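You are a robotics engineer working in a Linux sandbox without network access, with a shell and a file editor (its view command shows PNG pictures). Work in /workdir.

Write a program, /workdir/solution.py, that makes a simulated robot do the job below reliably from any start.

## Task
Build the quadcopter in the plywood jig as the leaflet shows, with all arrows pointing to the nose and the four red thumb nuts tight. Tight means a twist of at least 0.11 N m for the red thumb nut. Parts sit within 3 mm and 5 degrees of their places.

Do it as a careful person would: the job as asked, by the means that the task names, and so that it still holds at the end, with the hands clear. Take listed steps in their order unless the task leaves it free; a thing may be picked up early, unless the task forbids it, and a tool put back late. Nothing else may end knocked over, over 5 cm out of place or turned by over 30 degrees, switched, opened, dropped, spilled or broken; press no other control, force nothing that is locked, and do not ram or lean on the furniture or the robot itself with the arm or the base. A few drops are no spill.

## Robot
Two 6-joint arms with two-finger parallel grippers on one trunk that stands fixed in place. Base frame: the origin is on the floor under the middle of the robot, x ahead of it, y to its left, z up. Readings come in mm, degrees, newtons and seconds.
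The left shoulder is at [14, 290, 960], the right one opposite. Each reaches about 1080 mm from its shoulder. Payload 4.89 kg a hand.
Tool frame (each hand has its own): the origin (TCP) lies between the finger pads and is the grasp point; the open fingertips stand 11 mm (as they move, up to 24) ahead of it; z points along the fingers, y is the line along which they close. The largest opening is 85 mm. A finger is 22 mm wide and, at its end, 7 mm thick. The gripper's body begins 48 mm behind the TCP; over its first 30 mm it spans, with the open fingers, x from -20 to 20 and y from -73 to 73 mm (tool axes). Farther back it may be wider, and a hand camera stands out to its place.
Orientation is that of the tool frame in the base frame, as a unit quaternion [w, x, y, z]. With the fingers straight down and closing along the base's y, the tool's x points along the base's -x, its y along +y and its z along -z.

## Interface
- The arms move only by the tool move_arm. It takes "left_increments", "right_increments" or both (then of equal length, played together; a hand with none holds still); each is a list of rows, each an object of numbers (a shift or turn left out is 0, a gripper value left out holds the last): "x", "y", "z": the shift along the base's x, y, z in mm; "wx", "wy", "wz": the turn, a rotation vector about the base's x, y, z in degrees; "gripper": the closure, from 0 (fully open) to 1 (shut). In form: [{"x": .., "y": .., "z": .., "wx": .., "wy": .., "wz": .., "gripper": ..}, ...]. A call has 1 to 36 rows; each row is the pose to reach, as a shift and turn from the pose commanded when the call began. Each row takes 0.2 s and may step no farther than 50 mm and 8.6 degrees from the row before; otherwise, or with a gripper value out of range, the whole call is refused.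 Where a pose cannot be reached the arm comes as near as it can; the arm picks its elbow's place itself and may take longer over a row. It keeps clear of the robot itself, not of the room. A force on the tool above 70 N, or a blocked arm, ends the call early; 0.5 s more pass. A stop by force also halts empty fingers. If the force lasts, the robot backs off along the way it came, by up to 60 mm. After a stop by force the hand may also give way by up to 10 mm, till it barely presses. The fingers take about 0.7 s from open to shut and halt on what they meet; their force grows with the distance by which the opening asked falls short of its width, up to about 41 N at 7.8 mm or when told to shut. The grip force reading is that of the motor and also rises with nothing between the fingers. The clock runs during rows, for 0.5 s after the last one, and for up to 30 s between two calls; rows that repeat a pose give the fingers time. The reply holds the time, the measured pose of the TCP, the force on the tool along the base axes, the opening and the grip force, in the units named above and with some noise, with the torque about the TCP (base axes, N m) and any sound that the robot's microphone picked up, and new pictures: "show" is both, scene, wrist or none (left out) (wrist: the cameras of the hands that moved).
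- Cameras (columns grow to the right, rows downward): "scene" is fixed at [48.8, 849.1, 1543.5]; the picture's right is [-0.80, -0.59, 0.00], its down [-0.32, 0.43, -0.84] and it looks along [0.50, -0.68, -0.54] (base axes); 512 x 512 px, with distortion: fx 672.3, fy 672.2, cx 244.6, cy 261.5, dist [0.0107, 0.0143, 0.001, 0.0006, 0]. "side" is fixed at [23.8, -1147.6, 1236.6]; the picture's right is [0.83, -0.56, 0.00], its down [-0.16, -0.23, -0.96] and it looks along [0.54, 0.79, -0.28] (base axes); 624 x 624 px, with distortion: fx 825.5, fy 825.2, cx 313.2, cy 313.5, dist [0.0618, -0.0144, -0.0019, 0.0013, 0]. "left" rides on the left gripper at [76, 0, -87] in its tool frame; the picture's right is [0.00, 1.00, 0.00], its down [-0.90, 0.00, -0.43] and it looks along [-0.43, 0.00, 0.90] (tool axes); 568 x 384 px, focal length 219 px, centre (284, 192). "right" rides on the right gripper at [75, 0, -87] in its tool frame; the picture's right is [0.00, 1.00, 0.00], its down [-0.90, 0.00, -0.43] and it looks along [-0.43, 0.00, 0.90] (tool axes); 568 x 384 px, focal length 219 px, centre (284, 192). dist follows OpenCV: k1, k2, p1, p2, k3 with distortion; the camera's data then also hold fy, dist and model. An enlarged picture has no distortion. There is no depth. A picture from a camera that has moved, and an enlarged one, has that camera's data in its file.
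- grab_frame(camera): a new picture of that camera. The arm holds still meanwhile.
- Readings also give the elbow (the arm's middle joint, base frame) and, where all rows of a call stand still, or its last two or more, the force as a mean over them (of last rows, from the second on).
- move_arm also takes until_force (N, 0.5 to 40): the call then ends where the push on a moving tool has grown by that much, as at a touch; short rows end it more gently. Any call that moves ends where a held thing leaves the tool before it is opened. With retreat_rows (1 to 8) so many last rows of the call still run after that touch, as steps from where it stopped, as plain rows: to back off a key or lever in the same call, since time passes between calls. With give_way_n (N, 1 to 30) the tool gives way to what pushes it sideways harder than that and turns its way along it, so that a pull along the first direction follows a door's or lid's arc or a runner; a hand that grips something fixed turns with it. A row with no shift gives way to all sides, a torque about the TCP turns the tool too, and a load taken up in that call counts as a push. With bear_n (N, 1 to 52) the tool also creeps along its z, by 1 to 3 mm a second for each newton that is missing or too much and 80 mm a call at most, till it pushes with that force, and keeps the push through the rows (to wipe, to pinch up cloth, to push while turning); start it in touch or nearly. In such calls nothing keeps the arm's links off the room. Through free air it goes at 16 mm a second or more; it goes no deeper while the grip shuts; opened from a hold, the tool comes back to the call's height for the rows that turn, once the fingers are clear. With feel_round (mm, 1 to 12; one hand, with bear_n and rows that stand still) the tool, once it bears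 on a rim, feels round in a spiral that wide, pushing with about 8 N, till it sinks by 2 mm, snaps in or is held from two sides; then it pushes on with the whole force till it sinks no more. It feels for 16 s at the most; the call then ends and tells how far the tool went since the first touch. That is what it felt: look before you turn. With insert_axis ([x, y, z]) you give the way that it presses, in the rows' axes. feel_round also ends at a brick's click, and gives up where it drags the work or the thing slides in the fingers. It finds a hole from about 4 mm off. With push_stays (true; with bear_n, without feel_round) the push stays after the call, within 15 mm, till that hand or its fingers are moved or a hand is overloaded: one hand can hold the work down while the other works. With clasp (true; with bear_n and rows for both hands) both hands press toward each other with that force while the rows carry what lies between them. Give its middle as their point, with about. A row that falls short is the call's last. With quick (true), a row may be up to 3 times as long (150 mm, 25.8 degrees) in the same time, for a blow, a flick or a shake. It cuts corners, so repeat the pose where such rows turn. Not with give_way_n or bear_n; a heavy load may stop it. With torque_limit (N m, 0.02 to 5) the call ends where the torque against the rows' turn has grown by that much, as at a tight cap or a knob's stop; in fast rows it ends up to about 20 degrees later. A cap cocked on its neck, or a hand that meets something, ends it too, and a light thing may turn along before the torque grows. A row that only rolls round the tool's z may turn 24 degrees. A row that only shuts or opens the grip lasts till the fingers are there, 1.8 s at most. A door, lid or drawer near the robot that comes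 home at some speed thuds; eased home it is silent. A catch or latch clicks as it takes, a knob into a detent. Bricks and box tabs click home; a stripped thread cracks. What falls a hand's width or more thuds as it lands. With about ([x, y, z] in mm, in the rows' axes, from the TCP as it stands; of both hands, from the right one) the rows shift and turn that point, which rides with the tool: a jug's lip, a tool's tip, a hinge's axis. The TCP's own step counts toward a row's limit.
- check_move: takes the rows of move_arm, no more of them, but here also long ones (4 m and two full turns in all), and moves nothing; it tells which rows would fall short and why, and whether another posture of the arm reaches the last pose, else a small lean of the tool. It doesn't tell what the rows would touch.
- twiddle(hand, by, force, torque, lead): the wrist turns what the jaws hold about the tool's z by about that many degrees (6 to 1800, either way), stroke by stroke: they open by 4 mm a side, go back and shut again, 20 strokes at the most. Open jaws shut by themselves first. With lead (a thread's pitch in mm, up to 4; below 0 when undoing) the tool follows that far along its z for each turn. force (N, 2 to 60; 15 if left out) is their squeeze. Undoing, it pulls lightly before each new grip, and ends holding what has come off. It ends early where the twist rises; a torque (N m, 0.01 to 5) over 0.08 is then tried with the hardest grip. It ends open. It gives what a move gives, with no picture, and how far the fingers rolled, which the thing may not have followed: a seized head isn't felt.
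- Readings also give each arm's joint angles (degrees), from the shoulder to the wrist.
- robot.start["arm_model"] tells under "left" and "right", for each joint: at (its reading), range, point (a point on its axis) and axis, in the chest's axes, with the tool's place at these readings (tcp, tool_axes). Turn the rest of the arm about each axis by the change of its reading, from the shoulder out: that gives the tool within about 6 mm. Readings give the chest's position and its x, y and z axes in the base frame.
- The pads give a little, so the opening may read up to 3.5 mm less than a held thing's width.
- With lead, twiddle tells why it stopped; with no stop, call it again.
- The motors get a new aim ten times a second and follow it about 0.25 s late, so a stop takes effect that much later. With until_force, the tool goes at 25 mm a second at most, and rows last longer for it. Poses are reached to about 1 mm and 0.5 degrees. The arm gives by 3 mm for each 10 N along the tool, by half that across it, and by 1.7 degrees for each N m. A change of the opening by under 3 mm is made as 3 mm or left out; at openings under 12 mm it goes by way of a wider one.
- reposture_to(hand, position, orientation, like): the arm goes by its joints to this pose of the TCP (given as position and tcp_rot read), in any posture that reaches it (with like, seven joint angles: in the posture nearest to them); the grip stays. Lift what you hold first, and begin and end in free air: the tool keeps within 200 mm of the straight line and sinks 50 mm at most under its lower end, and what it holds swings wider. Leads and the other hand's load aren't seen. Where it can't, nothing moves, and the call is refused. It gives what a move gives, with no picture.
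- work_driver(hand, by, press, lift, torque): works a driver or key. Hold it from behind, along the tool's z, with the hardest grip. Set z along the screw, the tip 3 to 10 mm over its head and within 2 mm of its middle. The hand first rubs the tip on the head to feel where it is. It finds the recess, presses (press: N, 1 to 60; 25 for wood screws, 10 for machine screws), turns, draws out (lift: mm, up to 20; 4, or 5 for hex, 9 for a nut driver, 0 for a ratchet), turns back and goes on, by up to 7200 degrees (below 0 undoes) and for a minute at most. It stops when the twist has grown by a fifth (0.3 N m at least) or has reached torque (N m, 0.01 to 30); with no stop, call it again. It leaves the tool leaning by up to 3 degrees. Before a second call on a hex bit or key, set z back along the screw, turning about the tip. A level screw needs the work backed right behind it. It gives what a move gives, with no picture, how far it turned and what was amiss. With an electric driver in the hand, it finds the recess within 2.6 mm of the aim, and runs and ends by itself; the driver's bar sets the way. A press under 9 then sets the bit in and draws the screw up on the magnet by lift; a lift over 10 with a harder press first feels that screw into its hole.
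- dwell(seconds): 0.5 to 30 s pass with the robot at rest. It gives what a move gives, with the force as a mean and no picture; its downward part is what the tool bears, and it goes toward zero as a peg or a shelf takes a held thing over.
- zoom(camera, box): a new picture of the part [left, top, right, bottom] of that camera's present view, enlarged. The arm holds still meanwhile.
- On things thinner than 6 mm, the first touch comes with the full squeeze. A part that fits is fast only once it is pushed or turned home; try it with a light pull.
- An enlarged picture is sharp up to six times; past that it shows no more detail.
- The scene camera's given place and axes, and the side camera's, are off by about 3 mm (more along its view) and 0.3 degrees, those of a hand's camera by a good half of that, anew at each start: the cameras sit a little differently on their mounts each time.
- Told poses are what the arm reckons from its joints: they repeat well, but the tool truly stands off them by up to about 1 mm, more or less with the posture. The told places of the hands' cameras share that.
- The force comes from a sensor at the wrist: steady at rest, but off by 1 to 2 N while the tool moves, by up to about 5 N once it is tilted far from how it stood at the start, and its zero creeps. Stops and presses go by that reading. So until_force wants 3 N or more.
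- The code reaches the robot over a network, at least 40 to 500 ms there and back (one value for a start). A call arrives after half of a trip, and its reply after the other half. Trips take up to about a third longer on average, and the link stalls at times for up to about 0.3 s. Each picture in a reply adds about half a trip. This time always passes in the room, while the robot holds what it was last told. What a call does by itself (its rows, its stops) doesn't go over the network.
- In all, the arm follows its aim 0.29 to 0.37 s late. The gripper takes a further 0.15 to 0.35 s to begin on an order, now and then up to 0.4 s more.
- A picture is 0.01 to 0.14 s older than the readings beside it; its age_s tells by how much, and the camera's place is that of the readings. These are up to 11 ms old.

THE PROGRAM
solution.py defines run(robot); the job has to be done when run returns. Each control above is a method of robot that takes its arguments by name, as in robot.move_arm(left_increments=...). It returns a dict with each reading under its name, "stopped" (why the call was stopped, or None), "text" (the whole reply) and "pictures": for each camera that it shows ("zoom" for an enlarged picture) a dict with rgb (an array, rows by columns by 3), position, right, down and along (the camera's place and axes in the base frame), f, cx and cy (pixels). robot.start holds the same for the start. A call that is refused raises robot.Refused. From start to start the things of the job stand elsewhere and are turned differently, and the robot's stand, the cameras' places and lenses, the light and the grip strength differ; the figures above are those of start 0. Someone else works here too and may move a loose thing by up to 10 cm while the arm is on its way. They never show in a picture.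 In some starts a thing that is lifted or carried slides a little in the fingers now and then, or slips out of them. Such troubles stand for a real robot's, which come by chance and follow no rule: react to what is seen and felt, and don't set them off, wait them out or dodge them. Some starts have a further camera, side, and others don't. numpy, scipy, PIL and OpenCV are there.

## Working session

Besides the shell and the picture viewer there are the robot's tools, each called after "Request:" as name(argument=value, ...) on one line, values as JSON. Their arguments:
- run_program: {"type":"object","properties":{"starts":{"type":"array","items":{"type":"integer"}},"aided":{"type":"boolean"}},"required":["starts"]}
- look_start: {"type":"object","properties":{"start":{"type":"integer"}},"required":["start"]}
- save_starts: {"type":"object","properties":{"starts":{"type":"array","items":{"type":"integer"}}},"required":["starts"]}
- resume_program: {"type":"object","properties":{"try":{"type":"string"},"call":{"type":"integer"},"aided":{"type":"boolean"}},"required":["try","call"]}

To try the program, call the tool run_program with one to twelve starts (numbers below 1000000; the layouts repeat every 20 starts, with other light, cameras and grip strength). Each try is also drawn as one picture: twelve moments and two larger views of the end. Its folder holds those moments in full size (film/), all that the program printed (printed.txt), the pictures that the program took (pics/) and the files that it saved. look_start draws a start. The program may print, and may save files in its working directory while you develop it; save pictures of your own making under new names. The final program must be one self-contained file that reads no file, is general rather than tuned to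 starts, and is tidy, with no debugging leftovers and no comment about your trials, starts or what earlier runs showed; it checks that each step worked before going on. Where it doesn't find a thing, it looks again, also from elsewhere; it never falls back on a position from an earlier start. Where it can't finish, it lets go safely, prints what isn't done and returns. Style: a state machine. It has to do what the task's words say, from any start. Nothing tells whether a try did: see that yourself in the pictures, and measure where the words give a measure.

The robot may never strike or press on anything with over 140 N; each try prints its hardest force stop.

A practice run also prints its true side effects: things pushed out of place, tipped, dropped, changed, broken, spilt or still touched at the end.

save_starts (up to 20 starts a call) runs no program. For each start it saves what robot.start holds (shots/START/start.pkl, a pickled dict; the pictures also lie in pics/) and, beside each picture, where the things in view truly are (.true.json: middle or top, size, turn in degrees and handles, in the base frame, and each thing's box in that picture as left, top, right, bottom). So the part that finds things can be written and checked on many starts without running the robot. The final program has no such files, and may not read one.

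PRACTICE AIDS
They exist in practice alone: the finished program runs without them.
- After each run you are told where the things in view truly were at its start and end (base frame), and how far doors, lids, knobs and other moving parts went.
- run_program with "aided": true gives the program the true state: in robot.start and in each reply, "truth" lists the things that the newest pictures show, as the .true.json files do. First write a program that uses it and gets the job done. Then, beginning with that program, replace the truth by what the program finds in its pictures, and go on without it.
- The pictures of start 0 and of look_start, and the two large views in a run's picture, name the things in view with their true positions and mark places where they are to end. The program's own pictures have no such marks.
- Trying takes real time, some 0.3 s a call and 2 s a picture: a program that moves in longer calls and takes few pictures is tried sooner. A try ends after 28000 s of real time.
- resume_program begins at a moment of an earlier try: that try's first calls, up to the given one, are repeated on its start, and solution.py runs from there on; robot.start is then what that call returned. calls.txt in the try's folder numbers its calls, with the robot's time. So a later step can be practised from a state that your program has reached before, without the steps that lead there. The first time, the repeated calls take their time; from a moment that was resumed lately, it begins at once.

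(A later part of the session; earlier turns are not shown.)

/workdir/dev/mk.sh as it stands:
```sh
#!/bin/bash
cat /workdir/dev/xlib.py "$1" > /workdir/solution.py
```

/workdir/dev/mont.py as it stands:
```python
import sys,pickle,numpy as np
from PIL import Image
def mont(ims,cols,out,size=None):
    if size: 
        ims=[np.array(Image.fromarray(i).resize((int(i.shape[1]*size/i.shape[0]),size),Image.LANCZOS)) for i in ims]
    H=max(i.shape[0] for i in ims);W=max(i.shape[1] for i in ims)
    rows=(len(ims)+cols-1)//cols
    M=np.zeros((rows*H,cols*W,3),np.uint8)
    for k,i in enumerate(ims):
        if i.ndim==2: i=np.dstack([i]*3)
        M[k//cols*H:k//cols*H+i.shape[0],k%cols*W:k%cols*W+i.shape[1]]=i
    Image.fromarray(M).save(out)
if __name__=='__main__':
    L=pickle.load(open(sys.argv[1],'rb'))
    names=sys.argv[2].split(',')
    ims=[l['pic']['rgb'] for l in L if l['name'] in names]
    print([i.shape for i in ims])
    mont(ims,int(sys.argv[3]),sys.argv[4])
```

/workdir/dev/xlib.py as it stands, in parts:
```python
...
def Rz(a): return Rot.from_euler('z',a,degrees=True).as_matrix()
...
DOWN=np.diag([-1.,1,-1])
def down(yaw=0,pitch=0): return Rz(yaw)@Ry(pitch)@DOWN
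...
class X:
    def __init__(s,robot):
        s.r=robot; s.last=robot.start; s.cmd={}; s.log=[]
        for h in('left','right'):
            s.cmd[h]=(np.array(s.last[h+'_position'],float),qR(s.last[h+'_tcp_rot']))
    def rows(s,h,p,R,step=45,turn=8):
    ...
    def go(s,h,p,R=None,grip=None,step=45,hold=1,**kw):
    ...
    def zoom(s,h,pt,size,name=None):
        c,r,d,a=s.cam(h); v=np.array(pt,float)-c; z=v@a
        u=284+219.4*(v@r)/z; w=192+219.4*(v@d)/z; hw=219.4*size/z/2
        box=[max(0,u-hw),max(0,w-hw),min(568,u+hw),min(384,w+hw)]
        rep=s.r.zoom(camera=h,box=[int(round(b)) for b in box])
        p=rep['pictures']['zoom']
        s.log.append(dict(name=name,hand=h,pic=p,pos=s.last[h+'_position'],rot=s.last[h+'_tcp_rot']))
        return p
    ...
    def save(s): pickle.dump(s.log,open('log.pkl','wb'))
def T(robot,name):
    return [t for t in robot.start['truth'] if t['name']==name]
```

View /workdir/v/a.png

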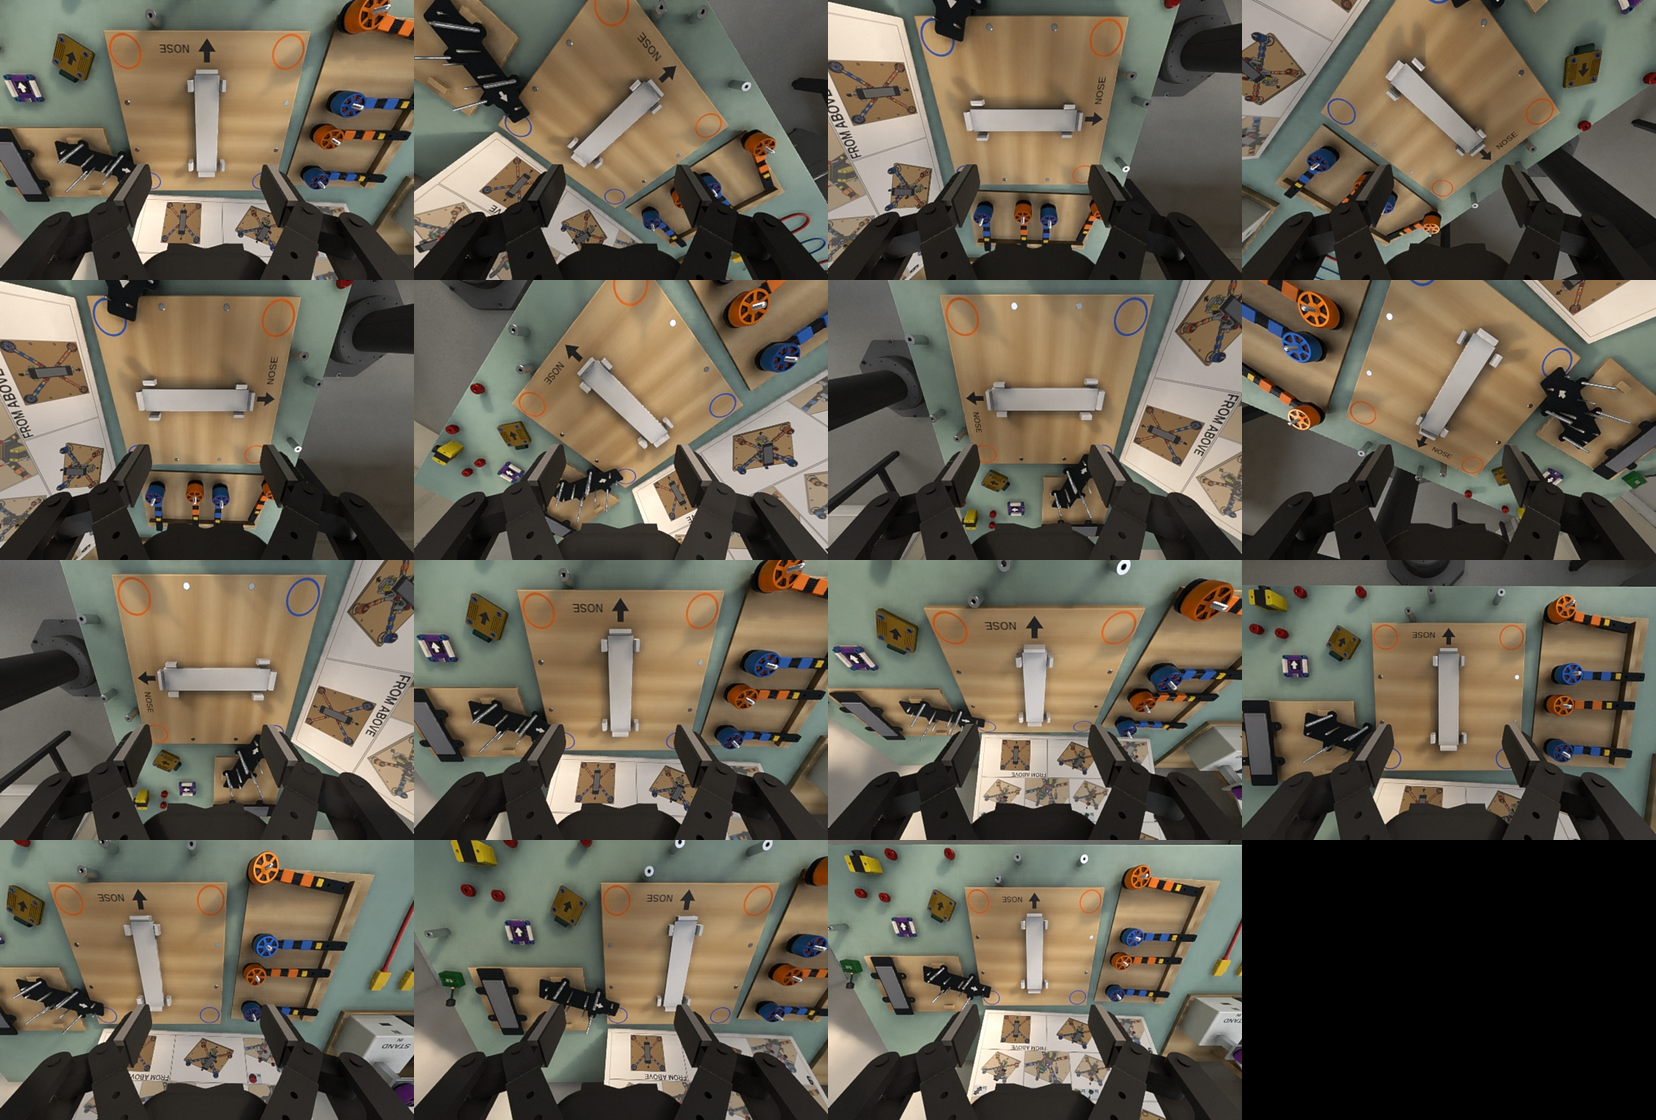

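```bash
cd /workdir; cat > dev/geo.py <<'E'
"""offline measuring helpers"""
import pickle,numpy as np,sys,cv2
sys.path.insert(0,'/workdir/dev')
from xlib import *
from mont import mont
from scipy.optimize import least_squares
M0=np.array([[0,1,0],[-0.9029,0,-0.4299],[-0.4299,0,0.9029]]); M0/=np.linalg.norm(M0,axis=1)[:,None]
C0=np.array([75,0,-87.2])
class V:
    def __init__(s,l,cal=np.zeros(6),src='cam'):
        p=l['pic']; s.rgb=p['rgb']; s.f=p['f'];s.cx=p['cx'];s.cy=p['cy']
        M=np.array([p['right'],p['down'],p['along']]); u,_,vt=np.linalg.svd(M); s.Mt=u@vt
        s.R=s.Mt.T@M0
        s.ct=np.array(p['position']) if src=='cam' else np.array(l['pos'])+s.R@C0
        s.tcp=s.ct-s.R@C0
        s.set(cal)
        s.img=cv2.GaussianBlur(s.rgb.astype(np.float32),(0,0),0.8)
    def set(s,cal):
        s.c=s.ct+s.R@cal[:3]
        s.M=s.Mt@s.R@Rot.from_rotvec(cal[3:6],degrees=True).as_matrix().T@s.R.T
        return s
    def proj(s,P):
        q=(np.asarray(P,float)-s.c)@s.M.T
        return np.stack([s.cx-.5+s.f*q[...,0]/q[...,2],s.cy-.5+s.f*q[...,1]/q[...,2]],-1)
    def ray(s,uv):
        uv=np.asarray(uv,float)
        d=np.stack([(uv[...,0]+.5-s.cx)/s.f,(uv[...,1]+.5-s.cy)/s.f,np.ones(uv.shape[:-1])],-1)@s.M
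        return d/np.linalg.norm(d,axis=-1,keepdims=True)
    def back(s,uv,z):
        d=s.ray(uv); return s.c+d*((z-s.c[2])/d[...,2])[...,None]
def tri(vs,uvs):
    A=np.zeros((3,3));b=np.zeros(3)
    for v,uv in zip(vs,uvs):
        d=v.ray(uv);P=np.eye(3)-np.outer(d,d);A+=P;b+=P@v.c
    p=np.linalg.solve(A,b)
    return p,[np.linalg.norm(np.cross(p-v.c,v.ray(uv))) for v,uv in zip(vs,uvs)]
def rect(v,o,R,z,xr,yr,k,grid=10,ax=(0,1)):
    xs=np.arange(xr[0],xr[1],1/k);ys=np.arange(yr[1],yr[0],-1/k)
    Xg,Yg=np.meshgrid(xs,ys); Pl=np.full(Xg.shape+(3,),float(z)); Pl[...,ax[0]]=Xg; Pl[...,ax[1]]=Yg
    uv=v.proj(Pl@R.T+o).astype(np.float32)
    im=cv2.remap(v.rgb,uv[...,0],uv[...,1],cv2.INTER_CUBIC)
    im=(255*(im/255.)**0.6).astype(np.uint8)
    ov=im.copy()
    if grid:
        for x in range(int(np.ceil(xr[0]/grid)*grid),int(xr[1])+1,grid):
            u=int(round((x-xr[0])*k)); cv2.line(ov,(u,0),(u,im.shape[0]),(0,255,255),1); cv2.putText(im,str(x),(u+2,12),0,.4,(255,0,255),1);cv2.putText(ov,str(x),(u+2,12),0,.4,(255,0,255),1)
        for y in range(int(np.ceil(yr[0]/grid)*grid),int(yr[1])+1,grid):
            u=int(round((yr[1]-y)*k)); cv2.line(ov,(0,u),(im.shape[1],u),(0,255,255),1); cv2.putText(im,str(y),(2,u-2),0,.4,(255,0,255),1);cv2.putText(ov,str(y),(2,u-2),0,.4,(255,0,255),1)
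    return cv2.addWeighted(im,.65,ov,.35,0)
def edges(v,P,T,r,w=None):
    """find edge along normal; w colour weight (signed, toward the left normal) or None"""
    uv=v.proj(P); t=v.proj(P+0.05*T)-uv; t/=np.linalg.norm(t,axis=1)[:,None]
    n=np.c_[t[:,1],-t[:,0]]
    s=np.arange(-r-1,r+1.01,.5)
    q=(uv[:,None]+s[None,:,None]*n[:,None]).astype(np.float32)
    pr=cv2.remap(v.img,q[...,0],q[...,1],cv2.INTER_LINEAR)
    g=pr[:,2:]-pr[:,:-2]
    g=np.linalg.norm(g,axis=2) if w is None else (g*np.broadcast_to(w,(len(P),3))[:,None]).sum(2)
    s=s[1:-1]
    k=np.argmax(g[:,1:-1],1)+1;i=np.arange(len(P))
    a,b,c=g[i,k-1],g[i,k],g[i,k+1]
    off=s[k]+.25*(a-c)/np.minimum(a-2*b+c,-1e-6)
    H,W=v.rgb.shape[:2]
    ok=(b>=a)&(b>=c)&(uv[:,0]>r+2)&(uv[:,0]<W-r-3)&(uv[:,1]>r+2)&(uv[:,1]<H-r-3)
    return uv+off[:,None]*n,n,b*ok
def circ(c,r,n=36):
    a=np.arange(n)*2*np.pi/n
    return np.c_[c[0]+r*np.cos(a),c[1]+r*np.sin(a),np.full(n,c[2])],np.c_[-np.sin(a),np.cos(a),np.zeros(n)]
E
cat > dev/t3.py <<'E'
from geo import *
L=pickle.load(open('runs/006_start1/log.pkl','rb'))
LL=[l for l in L if l['name'] in('he','jigtile')]
v=V(LL[0])
mont([rect(V(LL[i]),np.array([797,130,752]),Rz(180),0,(-140,140),(-140,140),3) for i in (0,2)],2,'v/a.png')
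E
python3 dev/t3.py
```

```text
(no output)
```

View /workdir/v/a.png

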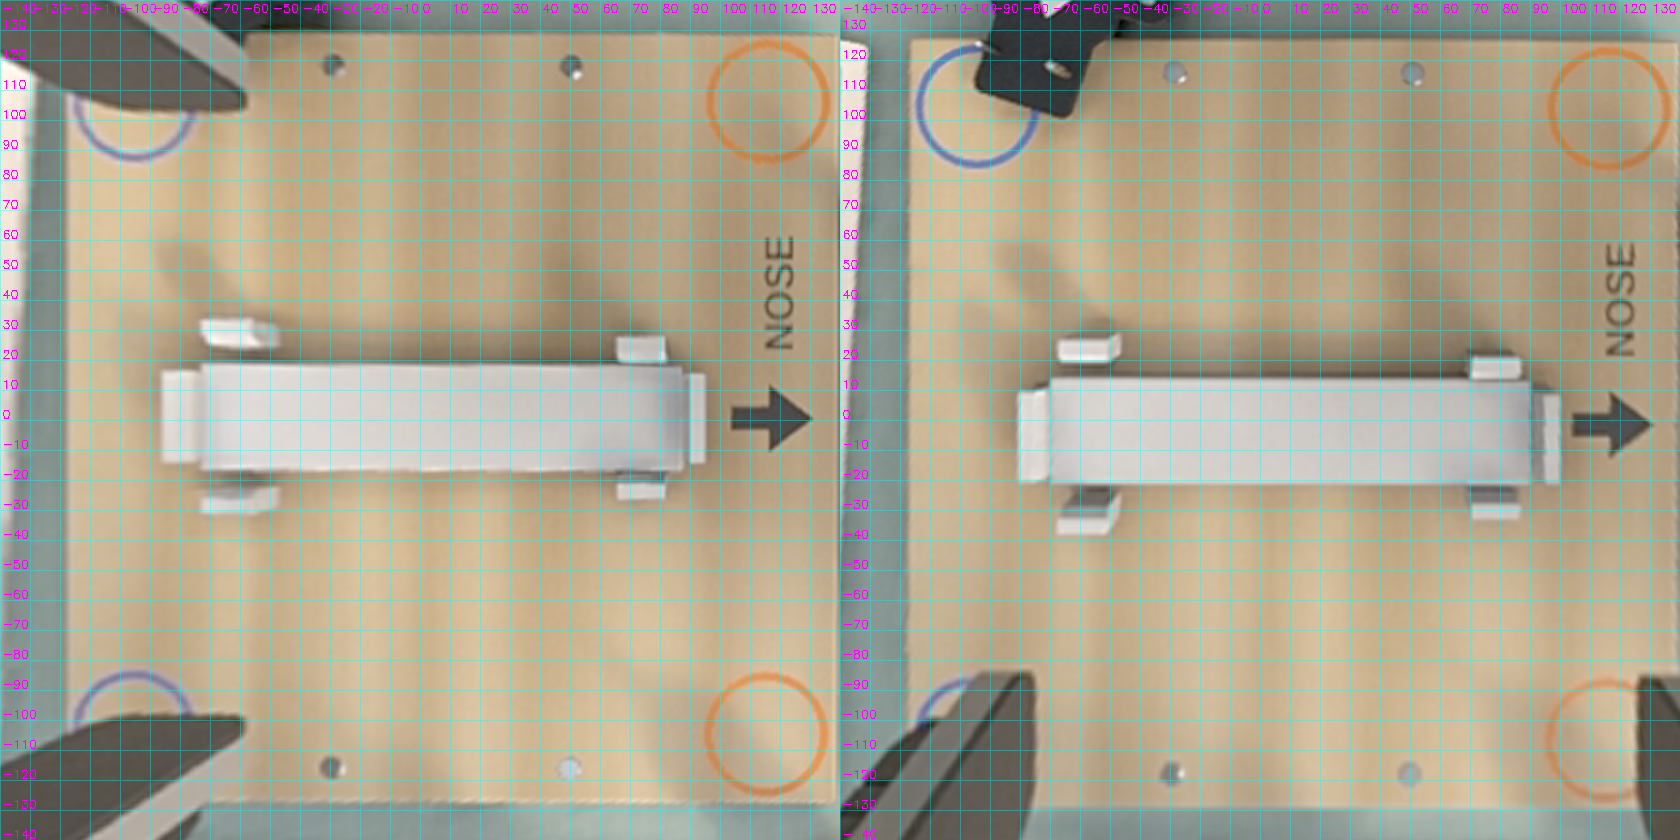

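```bash
cd /workdir; cat > dev/t3.py <<'E'
from geo import *
L=pickle.load(open('runs/006_start1/log.pkl','rb'))
LL=[l for l in L if l['name'] in('he','jigtile')]
def seg(a,b,n):
    a=np.array(a,float);b=np.array(b,float);t=(np.arange(n)+.5)/n
    return a+t[:,None]*(b-a),np.tile((b-a)/np.linalg.norm(b-a),(n,1))
def model(g):
    out=[]
    for sx in(1,-1):
        for sy in (1,-1):
            w=np.array([1,-.3,-.7]) if sx>0 else np.array([-1,-.3,1.])
            P,T=circ([sx*g[0],sy*g[0],0],g[1]); out.append((P,T,w))
            P,T=circ([sx*g[0],sy*g[0],0],g[2]); out.append((P,T,-w))
    A=np.array([[g[3],-g[6]],[g[4],-g[6]],[g[4],-g[7]],[g[5],0],[g[4],g[7]],[g[4],g[6]],[g[3],g[6]]])
    for i in range(7):
        P,T=seg(np.r_[A[i],0],np.r_[A[(i+1)%7],0],4); out.append((P,T,-np.ones(3)*.6))
    for sy in (1,-1):
        P,T=seg([sy*50,sy*g[8],g[9]],[-sy*50,sy*g[8],g[9]],20); out.append((P,T,np.array([-.5,0,1.])))
    return np.vstack([o[0] for o in out]),np.vstack([o[1] for o in out]),np.vstack([np.tile(o[2],(len(o[0]),1)) for o in out])
for src in('cam','tcp'):
  vs=[V(l,src=src) for l in LL]
  x=np.r_[788,130,752,180, np.zeros(6), 105,20,18,96,108,122,4,10,17,8, 1.,0,0]
  def world(x):
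    P,T,w=model(x[10:20]);R=Rz(x[3]);return P@R.T+x[:3],T@R.T,w
  for r in (6,4,3,2,2):
    P,T,w=world(x);obs=[]
    for v in vs:
        v.set(x[4:10]); k=v.f/219.4
        q,n,b=edges(v,P,T,r*(k if r>2 else 1+.3*k),-w); ok=b>(8 if k<2 else 8)
        ok[-40:]&=((v.c-P[-40:])@Rz(x[3])[:,1]*np.repeat([1,-1],20)<0)
        obs.append((q,n,ok))
    def res(x,sep=False):
        P,T,w=world(x);o=[]
        for v,(q,n,ok) in zip(vs,obs):
            v.set(x[4:10]); k=v.f/219.4
            uv=v.proj(P); c=np.array([v.cx,v.cy]); uv=(uv-c)*x[20]+c+x[21:23]*k
            o.append(((uv-q)*n).sum(1)[ok]/k)
        return o if sep else np.r_[np.concatenate(o),x[4:10]*.01,(x[20]-1)*1e4,x[21:23]*100]
    x=least_squares(res,x,loss='soft_l1',f_scale=.15).x
  print(src,np.round(x,3).tolist());print([round(float(np.median(abs(o))),2) for o in res(x,True)])
  # per view shift
  P,T,w=world(x)
  for l,v,(q,n,ok) in zip(LL,vs,obs):
    v.set(x[4:10])
    f=lambda d:((v.proj(P+d)-q)*n).sum(1)[ok]*219.4/v.f
    print('   ',l['pos'],least_squares(f,np.zeros(3),loss='soft_l1',f_scale=.15).x,ok.sum())
  if src=='cam': np.save('dev/cal1.npy',x)
E
python3 dev/t3.py
```

```text
cam [785.384, 129.983, 752.338, 180.062, 2.185, 0.581, -1.968, -0.026, -0.066, -0.242, 106.118, 17.543, 21.189, 85.422, 114.134, -296.66, -3.982, 145.997, 122.974, -1154.505, 1.0, 0.0, -0.0]
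[0.23, 0.24, 0.35, 0.28, 0.31, 0.23, 0.29, 0.37, 0.34, 0.24, 0.3, 0.19, 0.23, 0.22, 0.39, 0.28, 0.29, nan, nan, 0.29, 0.26]
    [769.5, 129.9, 900.0] [0.13 0.01 0.2 ] 238
    [769.5, 130.0, 900.4] [0.07 0.03 0.01] 254
    [769.6, 130.0, 899.8] [ 0.1  -0.1  -0.14] 207
    [769.7, 130.1, 900.0] [-0.02 -0.18  0.06] 228
    [769.7, 130.0, 900.1] [-0.15  0.   -0.22] 207
    [769.6, 130.1, 900.2] [-0.02  0.14  0.08] 256
    [769.8, 130.1, 900.5] [-0.21 -0.15 -0.13] 229
    [770.0, 130.1, 900.1] [-0.16  0.11  0.1 ] 220
    [769.9, 130.2, 900.2] [ 0.07  0.14 -0.18] 225
    [769.7, 130.4, 900.0] [-0.11  0.1   0.13] 236
    [700.3, 129.9, 900.0] [-0.06  0.02  0.03] 263
    [799.7, 130.1, 920.2] [-0.03  0.01  0.26] 233
    [759.7, 230.5, 930.0] [0.11 0.01 0.1 ] 273
    [759.7, 29.9, 929.9] [ 0.1   0.06 -0.2 ] 271
    [759.4, 130.0, 999.7] [-0.09  0.04 -0.29] 270
    [825.0, 130.3, 937.4] [-0.14 -0.2  -0.17] 77
    [825.0, 130.3, 937.4] [-0.07 -0.04 -0.25] 76
    [825.0, 130.3, 937.4] [0. 0. 0.] 0
    [825.0, 130.3, 937.4] [0. 0. 0.] 0
    [825.0, 130.3, 937.4] [-1.41  0.67  3.31] 38
    [825.0, 130.3, 937.4] [ 1.21  0.8  -3.1 ] 41
tcp [785.055, 130.495, 751.927, 180.077, 2.433, 0.496, -2.657, -0.029, -0.078, -0.258, 106.396, 17.597, 21.238, 85.667, 46.778, 877.534, -1.913, -110.972, 34.209, -153.133, 1.0, 0.0, -0.0]
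[0.22, 0.26, 0.33, 0.26, 0.36, 0.2, 0.3, 0.35, 0.31, 0.22, 0.3, 0.23, 0.29, 0.23, 0.42, 0.29, 0.27, nan, nan, 0.3, 0.35]
    [769.5, 129.9, 900.0] [ 0.06 -0.1  -0.15] 232
    [769.5, 130.0, 900.4] [-0.07 -0.03  0.05] 237
    [769.6, 130.0, 899.8] [-0.02 -0.07 -0.06] 201
    [769.7, 130.1, 900.0] [ 0.1  -0.1   0.19] 218
    [769.7, 130.0, 900.1] [-0.07 -0.05 -0.05] 202
    [769.6, 130.1, 900.2] [-0.03 -0.07  0.05] 237
    [769.8, 130.1, 900.5] [-0.06 -0.08 -0.1 ] 223
    [770.0, 130.1, 900.1] [0.   0.15 0.07] 211
    [769.9, 130.2, 900.2] [-0.08 -0.03 -0.05] 220
    [769.7, 130.4, 900.0] [-0.1   0.05  0.15] 229
    [700.3, 129.9, 900.0] [ 0.11 -0.09 -0.14] 267
    [799.7, 130.1, 920.2] [0.09 0.28 0.23] 227
    [759.7, 230.5, 930.0] [-0.02  0.31  0.06] 286
    [759.7, 29.9, 929.9] [ 0.1   0.28 -0.22] 280
    [759.4, 130.0, 999.7] [-0.01 -0.33 -0.73] 271
    [825.0, 130.3, 937.4] [-0.39 -0.73 -0.87] 72
    [825.0, 130.3, 937.4] [-0.39  0.07 -1.28] 72
    [825.0, 130.3, 937.4] [0. 0. 0.] 0
    [825.0, 130.3, 937.4] [0. 0. 0.] 0
    [825.0, 130.3, 937.4] [-1.44  0.46  3.33] 38
    [825.0, 130.3, 937.4] [ 0.89  0.3  -2.35] 42
numpy/_core/fromnumeric.py:3860: RuntimeWarning: Mean of empty slice.
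  return _methods._mean(a, axis=axis, dtype=dtype,
numpy/_core/_methods.py:144: RuntimeWarning: invalid value encountered in scalar divide
  ret = ret.dtype.type(ret / rcount)
```

```bash
cd /workdir; sed -i 's/,-w); ok=b/,w); ok=b/; s/for src in(.cam.,.tcp.)/for src in("cam",)/; s/x=np.r_\[788,130,752,180, np.zeros(6), 105,20,18,96,108,122,4,10,17,8, 1.,0,0\]/x=np.r_[785.4,130,752.3,180,2.2,.6,-2,0,0,-.24, 106,20.7,18,92,104,118,4,10,17,8, 1.,0,0]/; s/(x\[20\]-1)\*1e4,x\[21:23\]\*100/(x[20]-1)*1e1,x[21:23]*100/' dev/t3.py; python3 dev/t3.py 2>/dev/null
```

```text
cam [785.386, 129.992, 752.175, 180.039, 2.343, 0.317, -2.052, -0.08, -0.076, -0.221, 106.111, 21.185, 17.542, 89.677, 106.571, 121.435, 4.001, 11.593, 17.102, 7.744, 1.001, 0.0, -0.0]
[0.19, 0.21, 0.29, 0.25, 0.29, 0.2, 0.28, 0.25, 0.3, 0.21, 0.23, 0.16, 0.19, 0.22, 0.36, 0.24, 0.25, 0.1, 0.21, 0.29, 0.26]
    [769.5, 129.9, 900.0] [-0.    0.02  0.43] 282
    [769.5, 130.0, 900.4] [ 0.02 -0.06  0.27] 275
    [769.6, 130.0, 899.8] [ 0.13 -0.24  0.1 ] 247
    [769.7, 130.1, 900.0] [ 0.07 -0.27  0.34] 262
    [769.7, 130.0, 900.1] [-0.13 -0.08  0.09] 248
    [769.6, 130.1, 900.2] [-0.1   0.2   0.36] 274
    [769.8, 130.1, 900.5] [-0.26 -0.08  0.17] 269
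    [770.0, 130.1, 900.1] [-0.07  0.13  0.39] 249
    [769.9, 130.2, 900.2] [0.03 0.28 0.06] 265
    [769.7, 130.4, 900.0] [-0.25  0.07  0.39] 280
    [700.3, 129.9, 900.0] [-0.24 -0.01  0.27] 314
    [799.7, 130.1, 920.2] [-0.01  0.    0.56] 288
    [759.7, 230.5, 930.0] [-0.06 -0.01  0.21] 304
    [759.7, 29.9, 929.9] [-0.03  0.02  0.25] 302
    [759.4, 130.0, 999.7] [-0.24  0.19 -0.01] 323
    [825.0, 130.3, 937.4] [-0.11 -0.1   0.4 ] 96
    [825.0, 130.3, 937.4] [-0.07 -0.1   0.29] 96
    [825.0, 130.3, 937.4] [-41.45  16.54 268.81] 18
    [825.0, 130.3, 937.4] [  4981.32   1360.21 -23683.98] 18
    [825.0, 130.3, 937.4] [-1.1   0.26  2.47] 39
    [825.0, 130.3, 937.4] [ 0.52  0.12 -0.92] 42
```

```bash
cd /workdir/dev && cat > e3.py <<'E'
def run(robot):
    x=X(robot)
    x.go('right',[450,-500,1050],DOWN)
    J=np.array([785,130,752.])
    def he(h,p):
        for yaw in (0,80,-80):
            x.go(h,p,down(yaw))
            for sx in (-106,106):
              for sy in (-106,106):
                try: x.zoom(h,J+[sx,sy,0],90,'he')
                except Exception as e: print(e)
        x.go(h,np.array(p)+[-60,0,70],down(0,-15))
        x.zoom(h,J,260,'he')
    def views(h,n,c,pts,sz,yaws,zt=95):
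        c=np.array(c,float)
        x.go(h,c+[60,0,zt],down(0,0))
        for p in pts: x.zoom(h,p,sz,n+'_top')
        for yaw in yaws:
            x.go(h,c+Rz(yaw)@[-45,0,70],down(yaw,0))
            for p in pts: x.zoom(h,p,sz,n+'_obl')
        x.go(h,c+[0,0,140],down(0,0))
    he('left',[770,130,920])
    c=np.array([777,27,760.]);R=Rz(142-90)
    views('left','plate',c+[0,0,15],[c+R@[d,0,0] for d in(-45,0,45)],80,[52,-38,-90])
    c=np.array([700,377,772.]);R=Rz(-88)
    views('left','arm',c,[c+R@[d,0,0] for d in(-48,0,52)],55,[0,90,-90])
    c=np.array([644,212,760.]); views('left','spacer',c,[c],45,[0])
    c=np.array([623,142,748.]); views('left','nut',c,[c],30,[0],zt=110)
    x.go('left',[500,450,1050],DOWN)
    he('right',[720,80,920])
    for n,c,sz in [('esc',[727,-71,748],65),('pod',[739,-148,755],50),('fc',[678,-282,746],55),('vtx',[643,-197,752],75)]:
        views('right',n,np.array(c)+[0,0,15],[c],sz,[0,80,-80])
    c=np.array([863,-203,757.])
    views('right','deck',c+[0,0,10],[c+[d,0,0] for d in(-40,40)],90,[80])
    x.save()
E
./mk.sh e3.py
```

```text
(no output)
```

Request:
run_program(starts=[2], aided=true)

```text
start 2: the program ran to its end; ended at 156 s after 123 calls; force stops 0; side effects: none; picture: runs/007_start2/film.png
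truly, at the start (base frame, mm): stud plate middle [777.0, 27.0, 776.0], turned 142.0 degrees; orange motor arm middle [700.0, 377.0, 771.0], turned -88.0 degrees; orange motor arm middle [619.0, 335.0, 761.0], turned -71.0 degrees; blue motor arm middle [820.0, 351.0, 767.0], turned -76.0 degrees; blue motor arm middle [894.0, 377.0, 771.0], turned -92.0 degrees; battery deck middle [863.0, -203.0, 756.0], turned -90.0 degrees; speed controller middle [727.0, -71.0, 745.0], turned -74.0 degrees; flight controller middle [678.0, -282.0, 744.0], turned 110.0 degrees; camera pod middle [739.0, -148.0, 752.0], turned 37.0 degrees; video transmitter middle [643.0, -197.0, 756.0], turned -45.0 degrees; frame spacer middle [655.0, -120.0, 755.0], turned -53.0 degrees; frame spacer middle [644.0, 212.0, 755.0], turned 15.0 degrees; frame spacer middle [833.0, -281.0, 755.0], turned 171.0 degrees; frame spacer middle [628.0, 91.0, 755.0], turned -97.0 degrees; red thumb nut middle [663.0, -53.0, 746.0], turned -57.0 degrees; red thumb nut middle [623.0, 142.0, 746.0], turned -27.0 degrees
truly, at the end (base frame, mm): stud plate middle [777.0, 27.0, 776.0], turned 142.0 degrees; orange motor arm middle [700.0, 377.0, 771.0], turned -88.0 degrees; orange motor arm middle [619.0, 335.0, 761.0], turned -71.0 degrees; blue motor arm middle [820.0, 351.0, 767.0], turned -76.0 degrees; blue motor arm middle [894.0, 377.0, 771.0], turned -92.0 degrees; battery deck middle [863.0, -203.0, 756.0], turned -90.0 degrees; speed controller middle [727.0, -71.0, 745.0], turned -74.0 degrees; flight controller middle [678.0, -282.0, 744.0], turned 110.0 degrees; camera pod middle [739.0, -148.0, 752.0], turned 37.0 degrees; video transmitter middle [643.0, -197.0, 756.0], turned -45.0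 degrees; frame spacer middle [655.0, -120.0, 755.0], turned -53.0 degrees; frame spacer middle [644.0, 212.0, 755.0], turned 15.0 degrees; frame spacer middle [833.0, -281.0, 755.0], turned 171.0 degrees; frame spacer middle [628.0, 91.0, 755.0], turned -97.0 degrees; red thumb nut middle [663.0, -53.0, 746.0], turned -57.0 degrees; red thumb nut middle [623.0, 142.0, 746.0], turned -27.0 degrees
```

```bash
cd /workdir; cat > dev/t4.py <<'E'
from geo import *
L=pickle.load(open('runs/007_start2/log.pkl','rb'))
def model(g):
    out=[]
    for sx in(1,-1):
        for sy in (1,-1):
            w=np.array([.6,-.5,-.7]) if sx>0 else np.array([-1,-.3,.6])
            P,T=circ([sx*g[0],sy*g[0],0],g[1]); out.append((P,T,w))
            P,T=circ([sx*g[0],sy*g[0],0],g[2]); out.append((P,T,-w))
    return np.vstack([o[0] for o in out]),np.vstack([o[1] for o in out]),np.vstack([np.tile(o[2],(len(o[0]),1)) for o in out])
cal={}
for h in('left','right'):
  LL=[l for l in L if l['name']=='he' and l['hand']==h]
  vs=[V(l) for l in LL]
  x=np.r_[785,130,752,180, np.zeros(6), 106.07,20.7,18]
  def world(x):
    P,T,w=model(x[10:20]);R=Rz(x[3]);return P@R.T+x[:3],T@R.T,w
  for r in (4,3,2,1,1,.7):
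    P,T,w=world(x);obs=[]
    for v in vs:
        v.set(x[4:10]); k=v.f/np.linalg.norm(v.c-x[:3])
        q,n,b=edges(v,P,T,max(2,round(r*k)),w); ok=b>12
        obs.append((q,n,ok))
    def res(x,sep=False):
        P,T,w=world(x);o=[]
        for v,(q,n,ok) in zip(vs,obs):
            v.set(x[4:10]); k=v.f/np.linalg.norm(v.c-x[:3])
            o.append(((v.proj(P)-q)*n).sum(1)[ok]/k)
        return o if sep else np.r_[np.concatenate(o),x[4:10]*[.1,.1,.1,1,1,1],(x[2]-752)*1,(x[10]-106.07)*100]
    x=least_squares(res,x,loss='soft_l1',f_scale=.1).x
  print(h,np.round(x,3).tolist());print([(len(o),round(float(np.median(abs(o))),2)) for o in res(x,True)])
  cal[h]=x[4:10]
pickle.dump(cal,open('dev/cal2.pkl','wb'))
E
python3 dev/t4.py 2>/dev/null; python3 dev/mont.py runs/007_start2/log.pkl plate_top,plate_obl 3 v/a.png >/dev/null;
```

```text
left [784.273, 129.656, 751.894, 179.687, 1.759, 0.082, -3.002, 0.007, -0.0, 0.212, 106.07, 20.849, 17.973]
[(72, 0.08), (72, 0.11), (38, 0.08), (38, 0.03), (72, 0.08), (60, 0.14), (72, 0.16), (46, 0.04), (58, 0.06), (72, 0.07), (47, 0.09), (72, 0.11), (236, 0.17)]
right [783.075, 131.224, 751.544, 180.343, -0.853, -0.302, 2.864, -0.005, -0.131, -0.204, 106.07, 20.851, 17.962]
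[(72, 0.22), (72, 0.24), (72, 0.14), (0, nan), (72, 0.27), (72, 0.15), (72, 0.14), (22, 0.18), (72, 0.13), (10, 0.25), (72, 0.04), (67, 0.07), (253, 0.1)]
```

View /workdir/v/a.png

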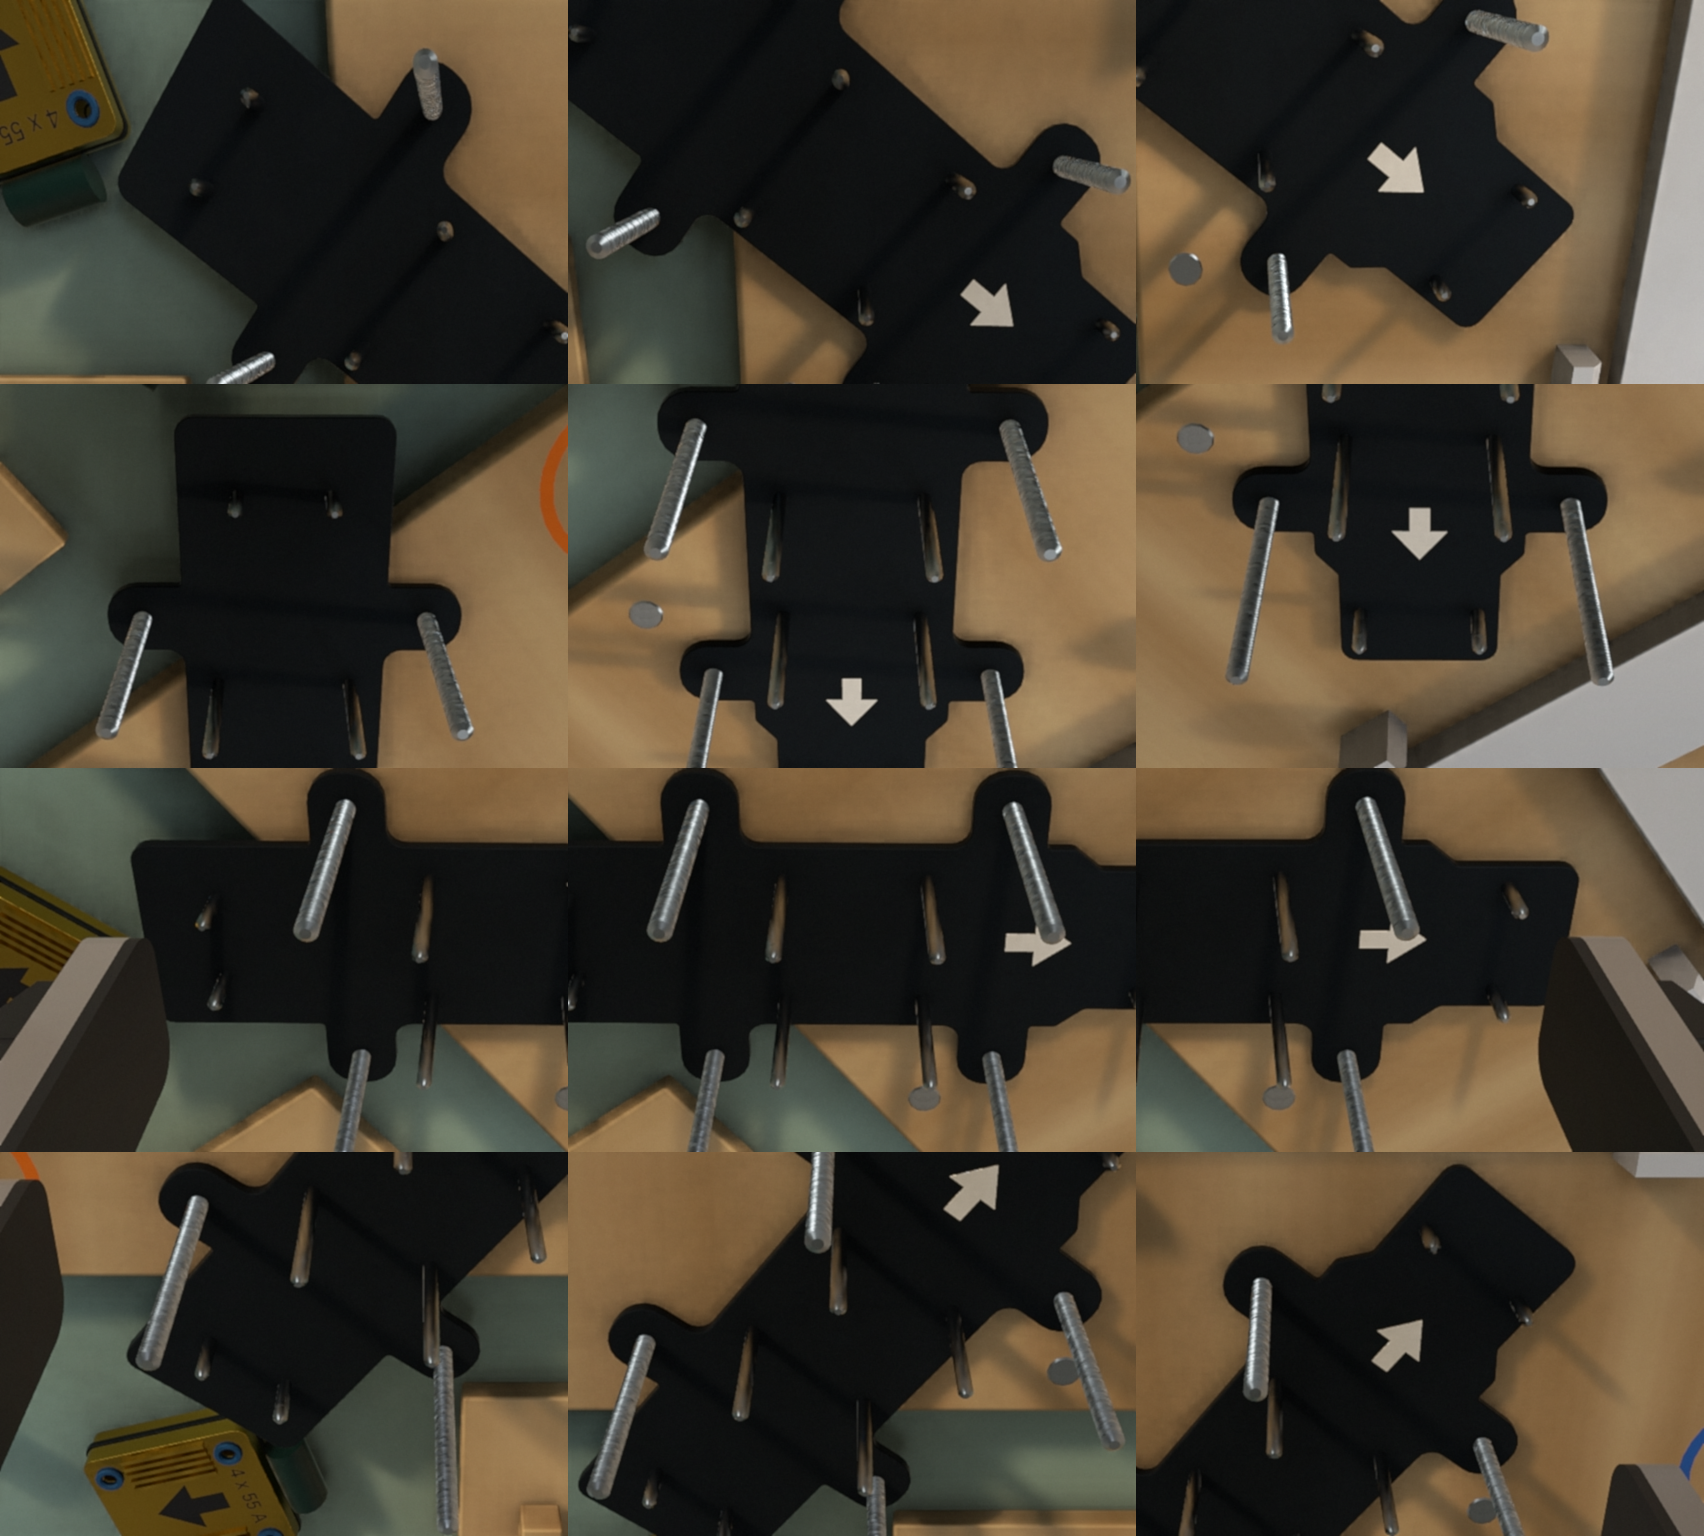

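```bash
cd /workdir; cat > dev/t5.py <<'E'
from geo import *
L=pickle.load(open('runs/007_start2/log.pkl','rb'));cal=pickle.load(open('dev/cal2.pkl','rb'))
def get(n): return [V(l,cal[l['hand']]) for l in L if l['name'].startswith(n)]
def comb(ims):
    o=ims[0].copy()
    for i in ims[1:]:
        m=o.sum(2)<0
    return o
def rect2(vs,o,R,z,xr,yr,k,grid=10,ax=(0,1)):
    best=None
    for v in vs:
        im=rect(v,o,R,z,xr,yr,k,grid,ax)
        xs=np.arange(xr[0],xr[1],1/k);ys=np.arange(yr[1],yr[0],-1/k)
        Xg,Yg=np.meshgrid(xs,ys); Pl=np.full(Xg.shape+(3,),float(z)); Pl[...,ax[0]]=Xg; Pl[...,ax[1]]=Yg
        uv=v.proj(Pl@R.T+o); d=np.maximum(abs(uv[...,0]-284)/284,abs(uv[...,1]-192)/192)
        if best is None: best=d;out=im
        else: m=d<best; out[m]=im[m]; best=np.minimum(best,d)
    return out
if __name__=='__main__':
    vs=get('plate')
    o=np.array([777,27,752.]);R=Rz(52)
    mont([rect2(vs[0:3],o,R,3,(-85,85),(-45,45),10,5),rect2(vs[6:9],o,R,3,(-85,85),(-45,45),10,5)],1,'v/a.png')
E
python3 dev/t5.py
```

```text
(no output)
```

View /workdir/v/a.png

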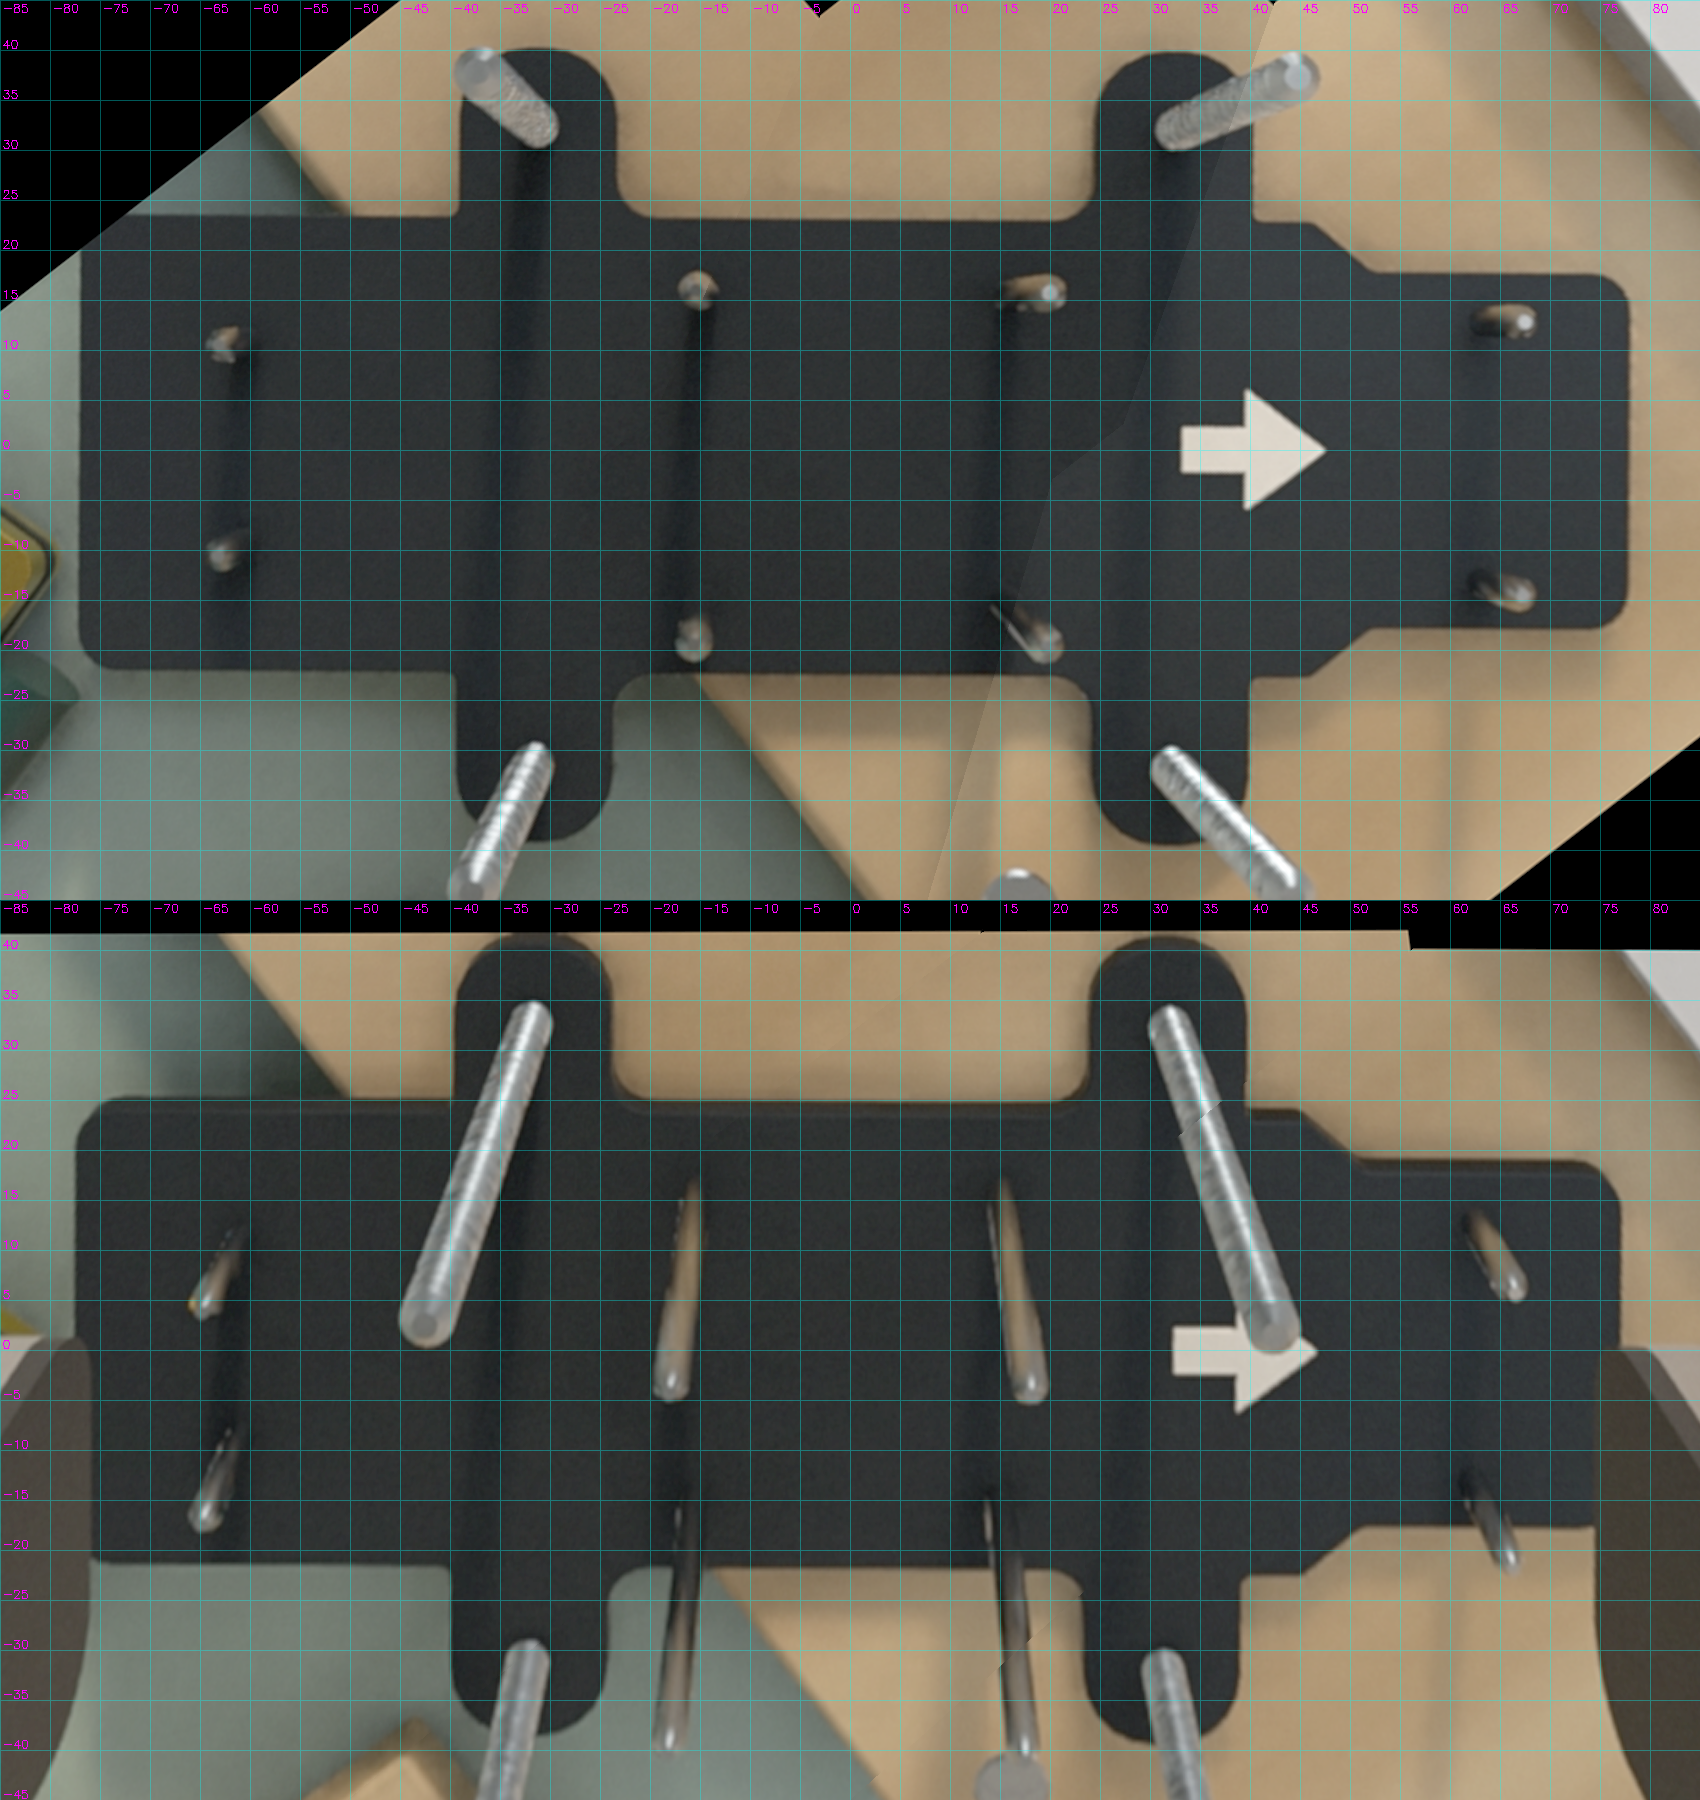

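```bash
cd /workdir; cat > dev/t6.py <<'E'
from t5 import *
vs=get('arm')
o=np.array([700,377,746.]);R=Rz(-88)
mont([rect2(vs[0:3],o,R,20,(-85,85),(-22,22),10,5),rect2(vs[3:6],o,R,20,(-85,85),(-22,22),10,5),rect2(vs[6:9],o,R,20,(-85,85),(-22,22),10,5)],1,'v/a.png')
mont([v.rgb for v in vs],3,'v/b.png')
E
python3 dev/t6.py
```

```text
(no output)
```

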